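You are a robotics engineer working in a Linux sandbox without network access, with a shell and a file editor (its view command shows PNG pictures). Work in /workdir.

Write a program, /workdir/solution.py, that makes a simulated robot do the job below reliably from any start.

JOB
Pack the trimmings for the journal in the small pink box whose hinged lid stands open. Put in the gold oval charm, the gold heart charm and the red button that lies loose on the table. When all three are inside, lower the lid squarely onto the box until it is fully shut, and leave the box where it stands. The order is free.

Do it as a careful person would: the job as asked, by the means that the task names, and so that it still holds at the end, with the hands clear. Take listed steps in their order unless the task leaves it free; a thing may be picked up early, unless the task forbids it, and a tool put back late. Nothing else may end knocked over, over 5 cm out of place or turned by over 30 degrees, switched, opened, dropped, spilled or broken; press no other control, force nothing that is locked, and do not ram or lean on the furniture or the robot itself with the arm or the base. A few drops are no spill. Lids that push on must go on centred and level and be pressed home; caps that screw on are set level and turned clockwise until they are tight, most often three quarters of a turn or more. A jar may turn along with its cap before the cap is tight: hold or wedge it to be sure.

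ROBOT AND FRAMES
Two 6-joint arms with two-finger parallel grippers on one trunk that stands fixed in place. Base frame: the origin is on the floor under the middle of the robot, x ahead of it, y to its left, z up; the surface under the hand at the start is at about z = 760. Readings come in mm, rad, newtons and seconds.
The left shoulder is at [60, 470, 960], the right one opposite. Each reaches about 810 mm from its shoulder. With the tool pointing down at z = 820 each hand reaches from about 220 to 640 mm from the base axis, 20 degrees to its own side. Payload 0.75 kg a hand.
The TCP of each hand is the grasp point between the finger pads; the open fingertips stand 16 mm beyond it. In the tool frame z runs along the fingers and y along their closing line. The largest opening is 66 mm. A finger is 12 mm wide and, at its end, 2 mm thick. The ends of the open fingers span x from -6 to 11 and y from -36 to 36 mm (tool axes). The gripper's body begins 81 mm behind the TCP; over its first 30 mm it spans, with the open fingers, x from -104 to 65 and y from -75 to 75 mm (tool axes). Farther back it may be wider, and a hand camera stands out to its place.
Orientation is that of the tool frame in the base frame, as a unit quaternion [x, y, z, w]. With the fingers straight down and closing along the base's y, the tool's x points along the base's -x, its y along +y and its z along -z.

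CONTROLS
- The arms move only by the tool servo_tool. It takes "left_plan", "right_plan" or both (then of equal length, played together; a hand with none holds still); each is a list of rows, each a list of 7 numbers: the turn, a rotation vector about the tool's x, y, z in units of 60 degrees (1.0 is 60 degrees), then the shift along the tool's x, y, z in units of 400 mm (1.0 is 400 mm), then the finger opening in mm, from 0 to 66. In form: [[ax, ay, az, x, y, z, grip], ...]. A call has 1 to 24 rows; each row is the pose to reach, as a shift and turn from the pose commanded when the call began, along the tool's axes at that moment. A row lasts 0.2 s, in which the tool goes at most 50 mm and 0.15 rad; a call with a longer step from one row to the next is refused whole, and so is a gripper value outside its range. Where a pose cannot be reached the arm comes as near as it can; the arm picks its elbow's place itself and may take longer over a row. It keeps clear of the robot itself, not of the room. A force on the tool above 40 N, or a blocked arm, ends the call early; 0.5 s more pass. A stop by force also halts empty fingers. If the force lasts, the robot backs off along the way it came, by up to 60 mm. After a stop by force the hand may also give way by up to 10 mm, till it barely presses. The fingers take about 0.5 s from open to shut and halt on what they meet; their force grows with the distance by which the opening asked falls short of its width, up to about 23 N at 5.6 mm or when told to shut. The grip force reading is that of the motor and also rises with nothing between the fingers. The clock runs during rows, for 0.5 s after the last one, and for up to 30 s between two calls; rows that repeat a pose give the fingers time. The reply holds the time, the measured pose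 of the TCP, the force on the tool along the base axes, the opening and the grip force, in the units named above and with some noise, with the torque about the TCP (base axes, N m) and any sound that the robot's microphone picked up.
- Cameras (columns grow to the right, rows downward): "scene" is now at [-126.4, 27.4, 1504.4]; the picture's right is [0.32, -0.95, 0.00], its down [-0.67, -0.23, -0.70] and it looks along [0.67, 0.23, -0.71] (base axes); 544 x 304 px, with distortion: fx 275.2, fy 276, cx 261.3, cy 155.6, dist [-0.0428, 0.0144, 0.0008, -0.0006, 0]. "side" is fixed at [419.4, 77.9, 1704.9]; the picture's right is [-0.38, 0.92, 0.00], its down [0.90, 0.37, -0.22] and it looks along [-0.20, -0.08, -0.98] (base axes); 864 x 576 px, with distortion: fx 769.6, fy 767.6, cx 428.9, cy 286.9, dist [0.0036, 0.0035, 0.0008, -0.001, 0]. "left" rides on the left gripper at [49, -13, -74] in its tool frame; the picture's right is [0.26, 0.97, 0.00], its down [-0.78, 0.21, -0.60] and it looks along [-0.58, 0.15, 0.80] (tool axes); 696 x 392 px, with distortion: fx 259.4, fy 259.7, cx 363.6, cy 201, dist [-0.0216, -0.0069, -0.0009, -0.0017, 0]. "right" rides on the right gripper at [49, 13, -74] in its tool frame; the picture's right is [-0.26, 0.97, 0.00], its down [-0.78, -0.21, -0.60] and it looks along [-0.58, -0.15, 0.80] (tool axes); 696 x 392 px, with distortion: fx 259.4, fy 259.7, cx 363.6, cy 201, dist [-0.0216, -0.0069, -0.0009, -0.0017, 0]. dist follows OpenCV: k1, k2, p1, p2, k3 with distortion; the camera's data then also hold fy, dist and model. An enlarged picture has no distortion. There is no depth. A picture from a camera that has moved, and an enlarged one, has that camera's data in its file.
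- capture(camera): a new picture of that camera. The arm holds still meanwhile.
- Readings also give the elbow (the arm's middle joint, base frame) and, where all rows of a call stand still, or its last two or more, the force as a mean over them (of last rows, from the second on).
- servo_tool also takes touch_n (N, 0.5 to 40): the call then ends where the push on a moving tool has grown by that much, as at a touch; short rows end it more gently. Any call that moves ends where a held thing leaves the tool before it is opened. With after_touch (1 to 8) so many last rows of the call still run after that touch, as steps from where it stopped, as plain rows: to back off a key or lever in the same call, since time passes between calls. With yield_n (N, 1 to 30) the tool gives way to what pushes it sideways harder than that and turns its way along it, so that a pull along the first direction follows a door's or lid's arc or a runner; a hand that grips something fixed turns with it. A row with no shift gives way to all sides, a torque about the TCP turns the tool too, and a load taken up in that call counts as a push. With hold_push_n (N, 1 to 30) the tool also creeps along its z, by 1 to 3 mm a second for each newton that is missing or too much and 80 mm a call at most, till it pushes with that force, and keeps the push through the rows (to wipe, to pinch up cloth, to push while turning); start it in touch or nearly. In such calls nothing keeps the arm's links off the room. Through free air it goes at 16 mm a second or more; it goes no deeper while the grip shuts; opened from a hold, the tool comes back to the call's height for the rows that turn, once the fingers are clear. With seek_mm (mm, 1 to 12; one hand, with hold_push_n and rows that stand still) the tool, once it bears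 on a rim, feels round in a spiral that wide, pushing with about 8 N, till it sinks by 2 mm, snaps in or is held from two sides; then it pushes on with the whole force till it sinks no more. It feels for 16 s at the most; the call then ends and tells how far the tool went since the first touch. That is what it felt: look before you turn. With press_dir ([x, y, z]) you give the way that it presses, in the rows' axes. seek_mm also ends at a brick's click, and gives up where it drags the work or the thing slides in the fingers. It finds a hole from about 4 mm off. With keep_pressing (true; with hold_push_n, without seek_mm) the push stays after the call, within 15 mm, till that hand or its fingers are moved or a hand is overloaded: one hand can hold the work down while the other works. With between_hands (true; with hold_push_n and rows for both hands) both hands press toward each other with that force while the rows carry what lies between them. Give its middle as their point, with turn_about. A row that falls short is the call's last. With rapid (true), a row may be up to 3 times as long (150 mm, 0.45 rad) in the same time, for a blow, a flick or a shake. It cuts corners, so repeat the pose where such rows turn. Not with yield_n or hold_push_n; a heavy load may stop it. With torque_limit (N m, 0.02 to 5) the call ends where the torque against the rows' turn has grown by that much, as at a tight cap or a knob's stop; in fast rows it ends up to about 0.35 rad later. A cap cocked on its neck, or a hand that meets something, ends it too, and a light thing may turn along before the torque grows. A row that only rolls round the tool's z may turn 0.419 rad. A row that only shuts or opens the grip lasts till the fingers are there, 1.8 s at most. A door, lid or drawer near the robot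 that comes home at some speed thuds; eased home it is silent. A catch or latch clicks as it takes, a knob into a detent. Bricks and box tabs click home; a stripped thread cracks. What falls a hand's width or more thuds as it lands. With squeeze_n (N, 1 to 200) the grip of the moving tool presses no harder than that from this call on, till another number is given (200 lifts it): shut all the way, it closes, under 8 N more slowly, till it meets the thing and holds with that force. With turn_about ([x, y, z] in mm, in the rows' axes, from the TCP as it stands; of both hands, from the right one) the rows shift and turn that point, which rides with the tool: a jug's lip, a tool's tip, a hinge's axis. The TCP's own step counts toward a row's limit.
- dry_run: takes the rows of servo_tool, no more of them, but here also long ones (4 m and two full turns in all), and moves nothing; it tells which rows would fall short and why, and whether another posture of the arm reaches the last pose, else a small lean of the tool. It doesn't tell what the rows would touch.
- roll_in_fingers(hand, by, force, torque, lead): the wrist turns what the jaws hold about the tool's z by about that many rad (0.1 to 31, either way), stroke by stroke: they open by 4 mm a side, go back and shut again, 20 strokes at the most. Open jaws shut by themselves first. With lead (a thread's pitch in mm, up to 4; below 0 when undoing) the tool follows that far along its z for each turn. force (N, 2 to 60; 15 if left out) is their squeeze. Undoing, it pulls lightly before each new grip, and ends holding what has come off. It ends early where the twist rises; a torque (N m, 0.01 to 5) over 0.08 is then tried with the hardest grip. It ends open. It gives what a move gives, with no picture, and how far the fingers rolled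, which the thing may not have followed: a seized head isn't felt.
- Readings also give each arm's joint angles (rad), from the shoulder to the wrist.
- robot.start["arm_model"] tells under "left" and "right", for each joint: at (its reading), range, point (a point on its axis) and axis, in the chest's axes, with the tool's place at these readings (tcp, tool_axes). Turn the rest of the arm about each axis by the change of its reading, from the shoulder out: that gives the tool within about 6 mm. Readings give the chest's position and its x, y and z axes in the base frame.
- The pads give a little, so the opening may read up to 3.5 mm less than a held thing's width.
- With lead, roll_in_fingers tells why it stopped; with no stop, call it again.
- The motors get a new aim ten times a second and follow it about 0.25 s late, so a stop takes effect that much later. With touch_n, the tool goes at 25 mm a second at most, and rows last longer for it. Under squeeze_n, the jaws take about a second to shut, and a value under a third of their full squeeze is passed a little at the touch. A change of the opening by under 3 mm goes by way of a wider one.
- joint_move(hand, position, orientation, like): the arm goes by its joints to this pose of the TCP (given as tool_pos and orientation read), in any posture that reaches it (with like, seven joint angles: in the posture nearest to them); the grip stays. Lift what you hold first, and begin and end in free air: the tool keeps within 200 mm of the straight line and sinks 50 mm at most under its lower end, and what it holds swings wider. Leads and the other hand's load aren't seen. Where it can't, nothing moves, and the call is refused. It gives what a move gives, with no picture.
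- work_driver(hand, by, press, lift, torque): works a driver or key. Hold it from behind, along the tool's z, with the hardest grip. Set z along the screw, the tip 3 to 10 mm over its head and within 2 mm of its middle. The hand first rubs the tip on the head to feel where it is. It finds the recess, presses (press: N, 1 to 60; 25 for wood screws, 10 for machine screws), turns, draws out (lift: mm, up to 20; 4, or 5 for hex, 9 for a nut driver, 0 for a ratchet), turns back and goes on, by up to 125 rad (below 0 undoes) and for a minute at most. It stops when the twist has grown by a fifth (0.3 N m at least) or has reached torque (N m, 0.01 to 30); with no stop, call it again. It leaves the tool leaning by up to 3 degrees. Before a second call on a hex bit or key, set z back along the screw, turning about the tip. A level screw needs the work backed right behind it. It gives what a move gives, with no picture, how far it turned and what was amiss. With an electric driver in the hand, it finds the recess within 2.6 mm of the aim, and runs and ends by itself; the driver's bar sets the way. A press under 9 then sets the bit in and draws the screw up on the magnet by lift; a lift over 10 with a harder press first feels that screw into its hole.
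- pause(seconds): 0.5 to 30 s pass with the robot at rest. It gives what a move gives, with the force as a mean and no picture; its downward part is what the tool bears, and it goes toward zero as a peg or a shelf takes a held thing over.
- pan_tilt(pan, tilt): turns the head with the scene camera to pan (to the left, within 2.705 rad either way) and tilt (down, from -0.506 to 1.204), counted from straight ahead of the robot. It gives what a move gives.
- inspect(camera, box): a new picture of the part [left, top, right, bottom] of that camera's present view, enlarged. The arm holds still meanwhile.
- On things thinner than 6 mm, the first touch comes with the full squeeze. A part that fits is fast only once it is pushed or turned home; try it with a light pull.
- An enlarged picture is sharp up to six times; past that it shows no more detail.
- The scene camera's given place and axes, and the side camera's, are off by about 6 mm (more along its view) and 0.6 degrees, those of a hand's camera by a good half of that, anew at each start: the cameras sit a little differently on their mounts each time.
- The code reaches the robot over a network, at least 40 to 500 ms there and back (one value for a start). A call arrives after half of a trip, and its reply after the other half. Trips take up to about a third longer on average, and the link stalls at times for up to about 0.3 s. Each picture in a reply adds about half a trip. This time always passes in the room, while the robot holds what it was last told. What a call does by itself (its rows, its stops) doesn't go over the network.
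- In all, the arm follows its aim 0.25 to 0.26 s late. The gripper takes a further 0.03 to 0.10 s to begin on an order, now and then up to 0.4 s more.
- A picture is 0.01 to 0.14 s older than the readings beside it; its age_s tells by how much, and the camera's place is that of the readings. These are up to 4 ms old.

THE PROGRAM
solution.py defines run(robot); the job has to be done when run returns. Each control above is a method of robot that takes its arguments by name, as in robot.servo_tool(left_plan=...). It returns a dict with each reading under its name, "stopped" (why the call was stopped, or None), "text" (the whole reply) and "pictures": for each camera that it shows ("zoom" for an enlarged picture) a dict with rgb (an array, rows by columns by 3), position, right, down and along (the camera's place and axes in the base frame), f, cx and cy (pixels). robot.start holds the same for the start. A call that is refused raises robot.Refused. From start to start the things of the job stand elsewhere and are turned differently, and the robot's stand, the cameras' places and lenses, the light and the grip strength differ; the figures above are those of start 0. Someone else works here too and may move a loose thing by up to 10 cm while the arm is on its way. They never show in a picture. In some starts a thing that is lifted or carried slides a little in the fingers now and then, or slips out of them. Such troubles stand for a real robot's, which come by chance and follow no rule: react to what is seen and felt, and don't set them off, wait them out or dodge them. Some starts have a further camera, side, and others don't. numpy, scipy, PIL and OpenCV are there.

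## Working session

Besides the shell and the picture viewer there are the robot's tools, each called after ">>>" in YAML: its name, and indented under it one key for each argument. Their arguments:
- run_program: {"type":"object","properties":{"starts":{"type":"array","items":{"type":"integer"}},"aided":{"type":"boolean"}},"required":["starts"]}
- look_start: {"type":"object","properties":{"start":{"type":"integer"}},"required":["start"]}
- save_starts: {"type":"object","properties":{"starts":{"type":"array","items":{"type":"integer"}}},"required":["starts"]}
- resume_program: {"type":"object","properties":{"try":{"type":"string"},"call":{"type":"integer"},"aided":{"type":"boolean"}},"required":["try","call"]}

Start 0 reads:
t: 0.0
left_tool_pos: [334.5, 115.1, 981.5]
left_orientation: [0.001, 1.0, 0.005, -0.004]
left_force: [0.1, -0.7, -0.3]
left_torque: [-0.07, 0.01, -0.01]
left_grip_width: 66.0
left_finger_force: 0.1
left_joint angles: [0.913, 0.333, 0.0, 1.381, 0.0, 1.442, 0.911]
left_elbow: [154.9, 348.1, 1223.8]
right_tool_pos: [370.1, -194.5, 1020.0]
right_orientation: [-0.001, 1.0, -0.004, -0.004]
right_force: [-0.1, 0.1, -0.4]
right_torque: [0.07, -0.01, 0.04]
right_grip_width: 66.0
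right_finger_force: 0.1
right_joint angles: [0.726, 0.201, 0.0, 1.445, 0.0, 1.508, 0.724]
right_elbow: [148.1, -392.1, 1242.0]
chest position: [0.0, -0.1, 960.2]
chest axes: [[1.0, -0.0002, 0.0], [0.0002, 1.0, 0.0], [0.0, 0.0, 1.0]]
head pan, tilt: [0.328, 0.791]
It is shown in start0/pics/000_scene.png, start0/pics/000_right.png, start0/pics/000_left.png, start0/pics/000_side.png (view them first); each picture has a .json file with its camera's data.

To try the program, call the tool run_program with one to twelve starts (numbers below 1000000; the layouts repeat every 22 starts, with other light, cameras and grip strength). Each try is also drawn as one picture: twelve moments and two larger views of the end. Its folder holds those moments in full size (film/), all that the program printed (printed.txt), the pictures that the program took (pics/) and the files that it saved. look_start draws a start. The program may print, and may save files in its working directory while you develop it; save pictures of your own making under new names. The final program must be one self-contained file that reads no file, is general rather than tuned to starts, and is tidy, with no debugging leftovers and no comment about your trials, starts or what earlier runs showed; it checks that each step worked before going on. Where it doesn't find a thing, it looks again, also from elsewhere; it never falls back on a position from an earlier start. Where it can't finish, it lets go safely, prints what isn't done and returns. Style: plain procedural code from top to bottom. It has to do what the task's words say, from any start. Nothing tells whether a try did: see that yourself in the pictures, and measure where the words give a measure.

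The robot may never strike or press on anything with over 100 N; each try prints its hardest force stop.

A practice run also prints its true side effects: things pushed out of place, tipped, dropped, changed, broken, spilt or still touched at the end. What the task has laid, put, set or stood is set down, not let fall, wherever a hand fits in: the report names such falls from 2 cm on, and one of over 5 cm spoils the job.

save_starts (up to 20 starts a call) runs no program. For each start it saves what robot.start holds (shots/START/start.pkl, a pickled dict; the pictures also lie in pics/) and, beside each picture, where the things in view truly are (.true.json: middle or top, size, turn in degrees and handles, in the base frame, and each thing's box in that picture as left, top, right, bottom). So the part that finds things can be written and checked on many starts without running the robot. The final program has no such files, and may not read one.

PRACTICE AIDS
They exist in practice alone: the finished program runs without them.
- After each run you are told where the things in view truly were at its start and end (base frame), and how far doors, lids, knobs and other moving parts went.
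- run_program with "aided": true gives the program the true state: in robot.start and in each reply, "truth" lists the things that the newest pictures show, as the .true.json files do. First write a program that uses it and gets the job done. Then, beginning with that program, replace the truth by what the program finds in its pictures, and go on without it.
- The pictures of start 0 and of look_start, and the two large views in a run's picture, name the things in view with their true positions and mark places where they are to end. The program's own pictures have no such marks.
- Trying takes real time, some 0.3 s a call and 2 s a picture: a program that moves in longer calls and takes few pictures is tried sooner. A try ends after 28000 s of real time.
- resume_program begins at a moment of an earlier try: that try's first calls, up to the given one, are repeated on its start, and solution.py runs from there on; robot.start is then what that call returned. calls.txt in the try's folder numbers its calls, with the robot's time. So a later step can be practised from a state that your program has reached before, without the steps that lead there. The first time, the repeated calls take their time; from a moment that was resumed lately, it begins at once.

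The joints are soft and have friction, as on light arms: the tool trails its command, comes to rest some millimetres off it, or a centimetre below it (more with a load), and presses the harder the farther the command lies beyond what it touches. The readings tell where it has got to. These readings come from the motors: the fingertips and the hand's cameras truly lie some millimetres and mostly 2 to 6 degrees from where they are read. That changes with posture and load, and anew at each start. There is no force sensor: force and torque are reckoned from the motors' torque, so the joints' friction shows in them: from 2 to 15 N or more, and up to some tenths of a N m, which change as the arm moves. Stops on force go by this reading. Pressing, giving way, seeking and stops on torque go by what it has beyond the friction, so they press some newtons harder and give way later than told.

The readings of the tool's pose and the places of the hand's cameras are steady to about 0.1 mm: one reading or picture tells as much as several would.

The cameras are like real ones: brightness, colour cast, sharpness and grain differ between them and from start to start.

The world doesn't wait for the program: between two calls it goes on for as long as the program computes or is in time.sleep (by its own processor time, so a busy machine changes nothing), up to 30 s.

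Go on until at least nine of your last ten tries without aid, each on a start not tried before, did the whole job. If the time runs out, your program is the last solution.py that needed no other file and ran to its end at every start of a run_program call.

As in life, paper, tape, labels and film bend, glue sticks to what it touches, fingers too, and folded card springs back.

```bash
cd /workdir; ls -laR . | head -50; cat start0/pics/*.json; nproc; free -g; python3 -c "import cv2, scipy, numpy; print(cv2.__version__, scipy.__version__, numpy.__version__)"; pip list 2>/dev/null
```

```text
.:
total 16
drwxr-xr-x  4 agent agent 4096 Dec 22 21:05 .
drwxr-xr-x 22 root  root  4096 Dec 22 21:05 ..
drwxr-xr-x  2 agent agent 4096 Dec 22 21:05 pics
drwxr-xr-x  3 agent agent 4096 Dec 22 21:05 start0

./pics:
total 8
drwxr-xr-x 2 agent agent 4096 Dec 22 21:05 .
drwxr-xr-x 4 agent agent 4096 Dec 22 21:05 ..

./start0:
total 12
drwxr-xr-x 3 agent agent 4096 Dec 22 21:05 .
drwxr-xr-x 4 agent agent 4096 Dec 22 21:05 ..
drwxr-xr-x 2 agent agent 4096 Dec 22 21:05 pics

./start0/pics:
total 1696
drwxr-xr-x 2 agent agent   4096 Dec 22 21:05 .
drwxr-xr-x 3 agent agent   4096 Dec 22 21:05 ..
-rw-r--r-- 1 agent agent    275 Jan  1  1970 000_left.json
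-rw-r--r-- 1 agent agent 419672 Jan  1  1970 000_left.png
-rw-r--r-- 1 agent agent    276 Jan  1  1970 000_right.json
-rw-r--r-- 1 agent agent 370045 Jan  1  1970 000_right.png
-rw-r--r-- 1 agent agent    274 Jan  1  1970 000_scene.json
-rw-r--r-- 1 agent agent 233700 Jan  1  1970 000_scene.png
-rw-r--r-- 1 agent agent    271 Jan  1  1970 000_side.json
-rw-r--r-- 1 agent agent 679287 Jan  1  1970 000_side.png
{"position": [286.9, 102.1, 1055.2], "right": [-0.2539, 0.9672, 0.0109], "down": [0.7815, 0.1985, 0.5915], "along": [0.57, 0.1587, -0.8062], "f": 259.4, "cx": 363.6, "cy": 201.0, "fy": 259.7, "dist": [-0.0216, -0.0069, -0.0009, -0.0017, 0], "model": "radial", "age_s": 0.031}{"position": [321.8, -180.4, 1095.1], "right": [0.2556, 0.9667, -0.012], "down": [0.7809, -0.1992, 0.592], "along": [0.57, -0.1606, -0.8058], "f": 259.4, "cx": 363.6, "cy": 201.0, "fy": 259.7, "dist": [-0.0216, -0.0069, -0.0009, -0.0017, 0], "model": "radial", "age_s": 0.025}{"position": [-126.4, 27.4, 1504.4], "right": [0.3213, -0.947, 0.0], "down": [-0.6735, -0.2285, -0.7029], "along": [0.6657, 0.2259, -0.7113], "f": 275.2, "cx": 261.3, "cy": 155.6, "fy": 276.0, "dist": [-0.0428, 0.0144, 0.0008, -0.0006, 0], "model": "radial", "age_s": 0.043}{"position": [419.4, 77.9, 1704.9], "right": [-0.3842, 0.9233, 0.0], "down": [0.901, 0.3749, -0.2182], "along": [-0.2015, -0.0838, -0.9759], "f": 769.6, "cx": 428.9, "cy": 286.9, "fy": 767.6, "dist": [0.0036, 0.0035, 0.0008, -0.001, 0], "model": "radial", "age_s": 0.031}2
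               total        used        free      shared  buff/cache   available
Mem:               3           0           3           0           0           3
Swap:              0           0           0
4.12.0 1.16.1 2.3.5
```

View /workdir/start0/pics/000_scene.png

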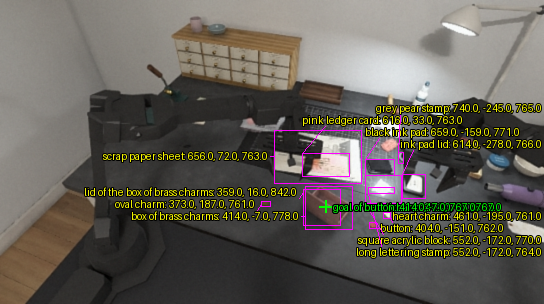

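View /workdir/start0/pics/000_side.png

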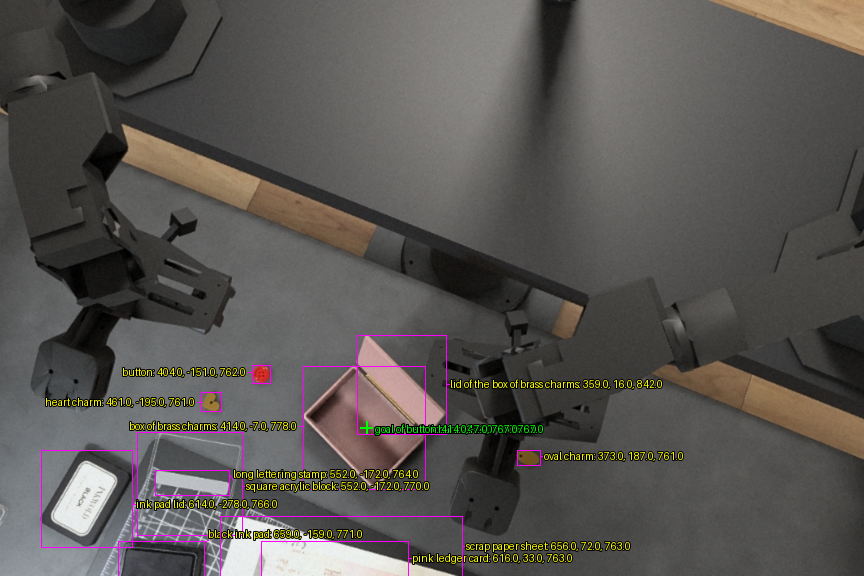

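View /workdir/start0/pics/000_left.png

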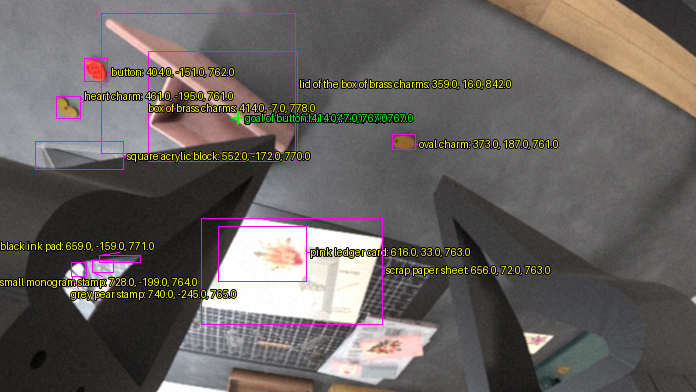

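View /workdir/start0/pics/000_right.png

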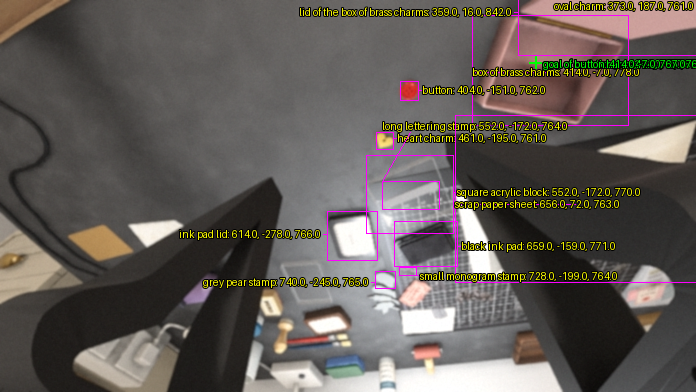

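>>> save_starts:
  starts: [0,1,2,3,4,5,6,7,8,9,10,11,12,13,14,15,16,17,18,19]

```text
shots/0: start.pkl, pics/000_scene.true.json, pics/000_right.true.json, pics/000_left.true.json, pics/000_side.true.json
shots/1: start.pkl, pics/000_scene.true.json, pics/000_right.true.json, pics/000_left.true.json, pics/000_side.true.json
shots/2: start.pkl, pics/000_scene.true.json, pics/000_right.true.json, pics/000_left.true.json, pics/000_side.true.json
shots/3: start.pkl, pics/000_scene.true.json, pics/000_right.true.json, pics/000_left.true.json, pics/000_side.true.json
shots/4: start.pkl, pics/000_scene.true.json, pics/000_right.true.json, pics/000_left.true.json, pics/000_side.true.json
shots/5: start.pkl, pics/000_scene.true.json, pics/000_right.true.json, pics/000_left.true.json, pics/000_side.true.json
shots/6: start.pkl, pics/000_scene.true.json, pics/000_right.true.json, pics/000_left.true.json, pics/000_side.true.json
shots/7: start.pkl, pics/000_scene.true.json, pics/000_right.true.json, pics/000_left.true.json, pics/000_side.true.json
shots/8: start.pkl, pics/000_scene.true.json, pics/000_right.true.json, pics/000_left.true.json, pics/000_side.true.json
shots/9: start.pkl, pics/000_scene.true.json, pics/000_right.true.json, pics/000_left.true.json, pics/000_side.true.json
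shots/10: start.pkl, pics/000_scene.true.json, pics/000_right.true.json, pics/000_left.true.json, pics/000_side.true.json
shots/11: start.pkl, pics/000_scene.true.json, pics/000_right.true.json, pics/000_left.true.json, pics/000_side.true.json
shots/12: start.pkl, pics/000_scene.true.json, pics/000_right.true.json, pics/000_left.true.json, pics/000_side.true.json
shots/13: start.pkl, pics/000_scene.true.json, pics/000_right.true.json, pics/000_left.true.json, pics/000_side.true.json
shots/14: start.pkl, pics/000_scene.true.json, pics/000_right.true.json, pics/000_left.true.json, pics/000_side.true.json
shots/15: start.pkl, pics/000_scene.true.json, pics/000_right.true.json, pics/000_left.true.json, pics/000_side.true.json
shots/16: start.pkl, pics/000_scene.true.json, pics/000_right.true.json, pics/000_left.true.json, pics/000_side.true.json
shots/17: start.pkl, pics/000_scene.true.json, pics/000_right.true.json, pics/000_left.true.json, pics/000_side.true.json
shots/18: start.pkl, pics/000_scene.true.json, pics/000_right.true.json, pics/000_left.true.json, pics/000_side.true.json
shots/19: start.pkl, pics/000_scene.true.json, pics/000_right.true.json, pics/000_left.true.json, pics/000_side.true.json
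```

```bash
cd /workdir; ls shots/0 shots/0/pics; cat shots/0/pics/000_scene.true.json; echo; python3 -c "
import pickle
s=pickle.load(open('shots/0/start.pkl','rb'))
for k,v in s.items():
    if k=='pictures':
        for c,p in v.items(): print(c,{a:(b if a!='rgb' else b.shape) for a,b in p.items()})
    else: print(repr(k),v)
"
```

```text
shots/0:
pics
start.pkl

shots/0/pics:
000_left.json
000_left.png
000_left.true.json
000_right.json
000_right.png
000_right.true.json
000_scene.json
000_scene.png
000_scene.true.json
000_side.json
000_side.png
000_side.true.json
{"time_s": 0.0, "things": [{"name": "oval charm", "centre": [373.0, 187.0, 761.0], "size": [18.0, 28.0, 3.0], "yaw": -171.0, "tilt": 0, "foot_top_z": [760.0, 763.0], "box": [261, 201, 270, 206]}, {"name": "box of brass charms", "centre": [414.0, -7.0, 778.0], "size": [120.0, 85.0, 36.0], "yaw": 68.0, "tilt": 0, "foot_top_z": [760.0, 796.0], "box": [305, 186, 352, 229]}, {"name": "heart charm", "centre": [461.0, -195.0, 761.0], "size": [26.0, 23.0, 3.0], "yaw": 48.0, "tilt": 0, "foot_top_z": [760.0, 763.0], "box": [383, 212, 390, 218]}, {"name": "button", "centre": [404.0, -151.0, 762.0], "size": [22.0, 21.0, 4.0], "yaw": 116.0, "tilt": 0, "foot_top_z": [760.0, 764.0], "box": [369, 222, 376, 228]}, {"name": "lid of the box of brass charms", "centre": [359.0, 16.0, 842.0], "moves": "turns", "axis": [-0.38, -0.93, 0.0], "pivot": [373.0, 10.0, 796.0], "now": 105.0, "shut_open": [0.0, 105.0], "box": [303, 189, 340, 225]}, {"name": "square acrylic block", "centre": [552.0, -172.0, 770.0], "size": [102.0, 102.0, 10.0], "yaw": -77.0, "tilt": 0, "foot_top_z": [765.0, 775.0], "box": [365, 175, 401, 203]}, {"name": "long lettering stamp", "centre": [552.0, -172.0, 764.0], "size": [88.0, 15.0, 3.0], "yaw": 103.0, "tilt":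 180, "foot_top_z": [762.0, 765.0], "box": [368, 187, 394, 193]}, {"name": "ink pad lid", "centre": [614.0, -278.0, 766.0], "size": [92.0, 69.0, 13.0], "yaw": -4.0, "tilt": 0, "foot_top_z": [760.0, 773.0], "box": [402, 174, 425, 198]}, {"name": "pink ledger card", "centre": [616.0, 33.0, 763.0], "size": [166.0, 103.0, 0.0], "yaw": -82.0, "tilt": 0, "foot_top_z": [763.0, 763.0], "box": [302, 153, 349, 176]}, {"name": "black ink pad", "centre": [659.0, -159.0, 771.0], "size": [92.0, 69.0, 17.0], "yaw": -74.0, "tilt": 0, "foot_top_z": [762.0, 779.0], "box": [365, 159, 394, 175]}, {"name": "scrap paper sheet", "centre": [656.0, 72.0, 763.0], "corners": [[789.0, -74.0, 763.0], [746.0, 249.0, 763.0], [522.0, 219.0, 763.0], [565.0, -104.0, 763.0]], "top_z": 764.0, "own_corners": [[522.0, 219.0, 763.0], [565.0, -104.0, 763.0], [789.0, -74.0, 763.0], [746.0, 249.0, 763.0]], "lies_open": 1.0, "box": [274, 130, 361, 183]}, {"name": "small monogram stamp", "centre": [728.0, -199.0, 764.0], "size": [33.0, 22.0, 3.0], "yaw": -106.0, "tilt": 0, "foot_top_z": [762.0, 765.0]}, {"name": "grey pear stamp", "centre": [740.0, -245.0, 765.0], "size": [38.0, 49.0, 5.0], "yaw": -90.0, "tilt": 174, "foot_top_z": [760.0, 769.0], "box": [398, 152, 403, 163]}]}
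'stopped' None
'text' t: 0.0
left_tool_pos: [334.5, 115.1, 981.5]
left_orientation: [0.001, 1.0, 0.005, -0.004]
left_force: [0.1, -0.7, -0.3]
left_torque: [-0.07, 0.01, -0.01]
left_grip_width: 66.0
left_finger_force: 0.1
left_joint angles: [0.913, 0.333, 0.0, 1.381, 0.0, 1.442, 0.911]
left_elbow: [154.9, 348.1, 1223.8]
right_tool_pos: [370.1, -194.5, 1020.0]
right_orientation: [-0.001, 1.0, -0.004, -0.004]
right_force: [-0.1, 0.1, -0.4]
right_torque: [0.07, -0.01, 0.04]
right_grip_width: 66.0
right_finger_force: 0.1
right_joint angles: [0.726, 0.201, 0.0, 1.445, 0.0, 1.508, 0.724]
right_elbow: [148.1, -392.1, 1242.0]
chest position: [0.0, -0.1, 960.2]
chest axes: [[1.0, -0.0002, 0.0], [0.0002, 1.0, 0.0], [0.0, 0.0, 1.0]]
head pan, tilt: [0.328, 0.791]
't' 0.0
'left_tool_pos' [334.5, 115.1, 981.5]
'left_orientation' [0.001, 1.0, 0.005, -0.004]
'left_force' [0.1, -0.7, -0.3]
'left_torque' [-0.07, 0.01, -0.01]
'left_grip_width' 66.0
'left_finger_force' 0.1
'left_joint angles' [0.913, 0.333, 0.0, 1.381, 0.0, 1.442, 0.911]
'left_elbow' [154.9, 348.1, 1223.8]
'right_tool_pos' [370.1, -194.5, 1020.0]
'right_orientation' [-0.001, 1.0, -0.004, -0.004]
'right_force' [-0.1, 0.1, -0.4]
'right_torque' [0.07, -0.01, 0.04]
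'right_grip_width' 66.0
'right_finger_force' 0.1
'right_joint angles' [0.726, 0.201, 0.0, 1.445, 0.0, 1.508, 0.724]
'right_elbow' [148.1, -392.1, 1242.0]
'chest position' [0.0, -0.1, 960.2]
'chest axes' [[1.0, -0.0002, 0.0], [0.0002, 1.0, 0.0], [0.0, 0.0, 1.0]]
'head pan, tilt' [0.328, 0.791]
scene {'position': array([-126.4,   27.4, 1504.4]), 'right': array([ 0.3213, -0.947 ,  0.    ]), 'down': array([-0.6735, -0.2285, -0.7029]), 'along': array([ 0.6657,  0.2259, -0.7113]), 'f': 275.2, 'cx': 261.3, 'cy': 155.6, 'fy': 276.0, 'dist': array([-0.0428,  0.0144,  0.0008, -0.0006,  0.    ]), 'model': 'radial', 'age_s': 0.043, 'rgb': (304, 544, 3)}
right {'position': array([ 321.8, -180.4, 1095.1]), 'right': array([ 0.2556,  0.9667, -0.012 ]), 'down': array([ 0.7809, -0.1992,  0.592 ]), 'along': array([ 0.57  , -0.1606, -0.8058]), 'f': 259.4, 'cx': 363.6, 'cy': 201.0, 'fy': 259.7, 'dist': array([-0.0216, -0.0069, -0.0009, -0.0017,  0.    ]), 'model': 'radial', 'age_s': 0.025, 'rgb': (392, 696, 3)}
left {'position': array([ 286.9,  102.1, 1055.2]), 'right': array([-0.2539,  0.9672,  0.0109]), 'down': array([0.7815, 0.1985, 0.5915]), 'along': array([ 0.57  ,  0.1587, -0.8062]), 'f': 259.4, 'cx': 363.6, 'cy': 201.0, 'fy': 259.7, 'dist': array([-0.0216, -0.0069, -0.0009, -0.0017,  0.    ]), 'model': 'radial', 'age_s': 0.031, 'rgb': (392, 696, 3)}
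side {'position': array([ 419.4,   77.9, 1704.9]), 'right': array([-0.3842,  0.9233,  0.    ]), 'down': array([ 0.901 ,  0.3749, -0.2182]), 'along': array([-0.2015, -0.0838, -0.9759]), 'f': 769.6, 'cx': 428.9, 'cy': 286.9, 'fy': 767.6, 'dist': array([ 0.0036,  0.0035,  0.0008, -0.001 ,  0.    ]), 'model': 'radial', 'age_s': 0.031, 'rgb': (576, 864, 3)}
'arm_model' {'left': {'at': [0.91211, 0.33336, 0.0, 1.38056, 0.0007, 1.44147, 0.91036], 'range': [[-3.05433, 3.05433], [-1.81514, 1.22173], [0.0, 0.0], [0.03491, 3.10669], [-3.05433, 3.05433], [-1.8326, 2.19911], [-3.05433, 3.05433]], 'point': [[60.0, 470.0, -48.0], [60.0, 470.0, 0.0], [60.0, 470.0, 0.0], [154.5, 347.9, 264.0], [275.7, 191.3, 235.5], [336.3, 113.0, 221.2], [335.3, 114.1, 116.5]], 'axis': [[0.0, 0.0, -1.0], [0.7908, 0.612, 0.0], [0.0, 0.0, 0.0], [0.7908, 0.612, 0.0], [-0.6058, 0.7827, 0.1426], [0.7908, 0.6121, -0.0006], [0.0089, -0.0105, 0.9999]], 'slides': [False, False, False, False, False, False, False], 'tcp': [334.5, 115.1, 21.5], 'tool_axes': [[-1.0, 0.0009, 0.0081], [0.001, 0.9999, 0.0105], [-0.0081, 0.0105, -0.9999]]}, 'right': {'at': [0.72658, 0.20054, 0.0, 1.44548, -0.00035, 1.50762, 0.72484], 'range': [[-3.05433, 3.05433], [-1.81514, 1.22173], [0.0, 0.0], [0.03491, 3.10669], [-3.05433, 3.05433], [-1.8326, 2.19911], [-3.05433, 3.05433]], 'point': [[60.0, -470.0, -48.1], [60.0, -470.0, 0.0], [60.0, -470.0, 0.0], [148.3, -391.5, 282.1], [297.3, -259.0, 267.1], [371.9, -192.8, 259.6], [370.9, -193.7, 154.8]], 'axis': [[0.0, 0.0, 1.0], [-0.6644, 0.7474, 0.0], [0.0, 0.0, 0.0], [-0.6644, 0.7474, 0.0], [0.7453, 0.6625, -0.0751], [-0.6644, 0.7474, -0.0004], [-0.0087, -0.0083, -0.9999]], 'slides': [False, False, False, False, False, False, False], 'tcp': [370.2, -194.5, 59.9], 'tool_axes': [[-1.0, -0.0011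, 0.0079], [-0.0012, 1.0, -0.0083], [-0.0079, -0.0083, -0.9999]]}}
```

>>> save_starts:
  starts: [20,21,22,23,24,25,26,27,28,29,30,31,32,33,34,35,36,37,38,39]

```text
shots/20: start.pkl, pics/000_scene.true.json, pics/000_right.true.json, pics/000_left.true.json, pics/000_side.true.json
shots/21: start.pkl, pics/000_scene.true.json, pics/000_right.true.json, pics/000_left.true.json, pics/000_side.true.json
shots/22: start.pkl, pics/000_scene.true.json, pics/000_right.true.json, pics/000_left.true.json, pics/000_side.true.json
shots/23: start.pkl, pics/000_scene.true.json, pics/000_right.true.json, pics/000_left.true.json, pics/000_side.true.json
shots/24: start.pkl, pics/000_scene.true.json, pics/000_right.true.json, pics/000_left.true.json, pics/000_side.true.json
shots/25: start.pkl, pics/000_scene.true.json, pics/000_right.true.json, pics/000_left.true.json, pics/000_side.true.json
shots/26: start.pkl, pics/000_scene.true.json, pics/000_right.true.json, pics/000_left.true.json, pics/000_side.true.json
shots/27: start.pkl, pics/000_scene.true.json, pics/000_right.true.json, pics/000_left.true.json, pics/000_side.true.json
shots/28: start.pkl, pics/000_scene.true.json, pics/000_right.true.json, pics/000_left.true.json, pics/000_side.true.json
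shots/29: start.pkl, pics/000_scene.true.json, pics/000_right.true.json, pics/000_left.true.json, pics/000_side.true.json
shots/30: start.pkl, pics/000_scene.true.json, pics/000_right.true.json, pics/000_left.true.json, pics/000_side.true.json
shots/31: start.pkl, pics/000_scene.true.json, pics/000_right.true.json, pics/000_left.true.json, pics/000_side.true.json
shots/32: start.pkl, pics/000_scene.true.json, pics/000_right.true.json, pics/000_left.true.json, pics/000_side.true.json
shots/33: start.pkl, pics/000_scene.true.json, pics/000_right.true.json, pics/000_left.true.json, pics/000_side.true.json
shots/34: start.pkl, pics/000_scene.true.json, pics/000_right.true.json, pics/000_left.true.json, pics/000_side.true.json
shots/35: start.pkl, pics/000_scene.true.json, pics/000_right.true.json, pics/000_left.true.json, pics/000_side.true.json
shots/36: start.pkl, pics/000_scene.true.json, pics/000_right.true.json, pics/000_left.true.json, pics/000_side.true.json
shots/37: start.pkl, pics/000_scene.true.json, pics/000_right.true.json, pics/000_left.true.json, pics/000_side.true.json
shots/38: start.pkl, pics/000_scene.true.json, pics/000_right.true.json, pics/000_left.true.json, pics/000_side.true.json
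shots/39: start.pkl, pics/000_scene.true.json, pics/000_right.true.json, pics/000_left.true.json, pics/000_side.true.json
```

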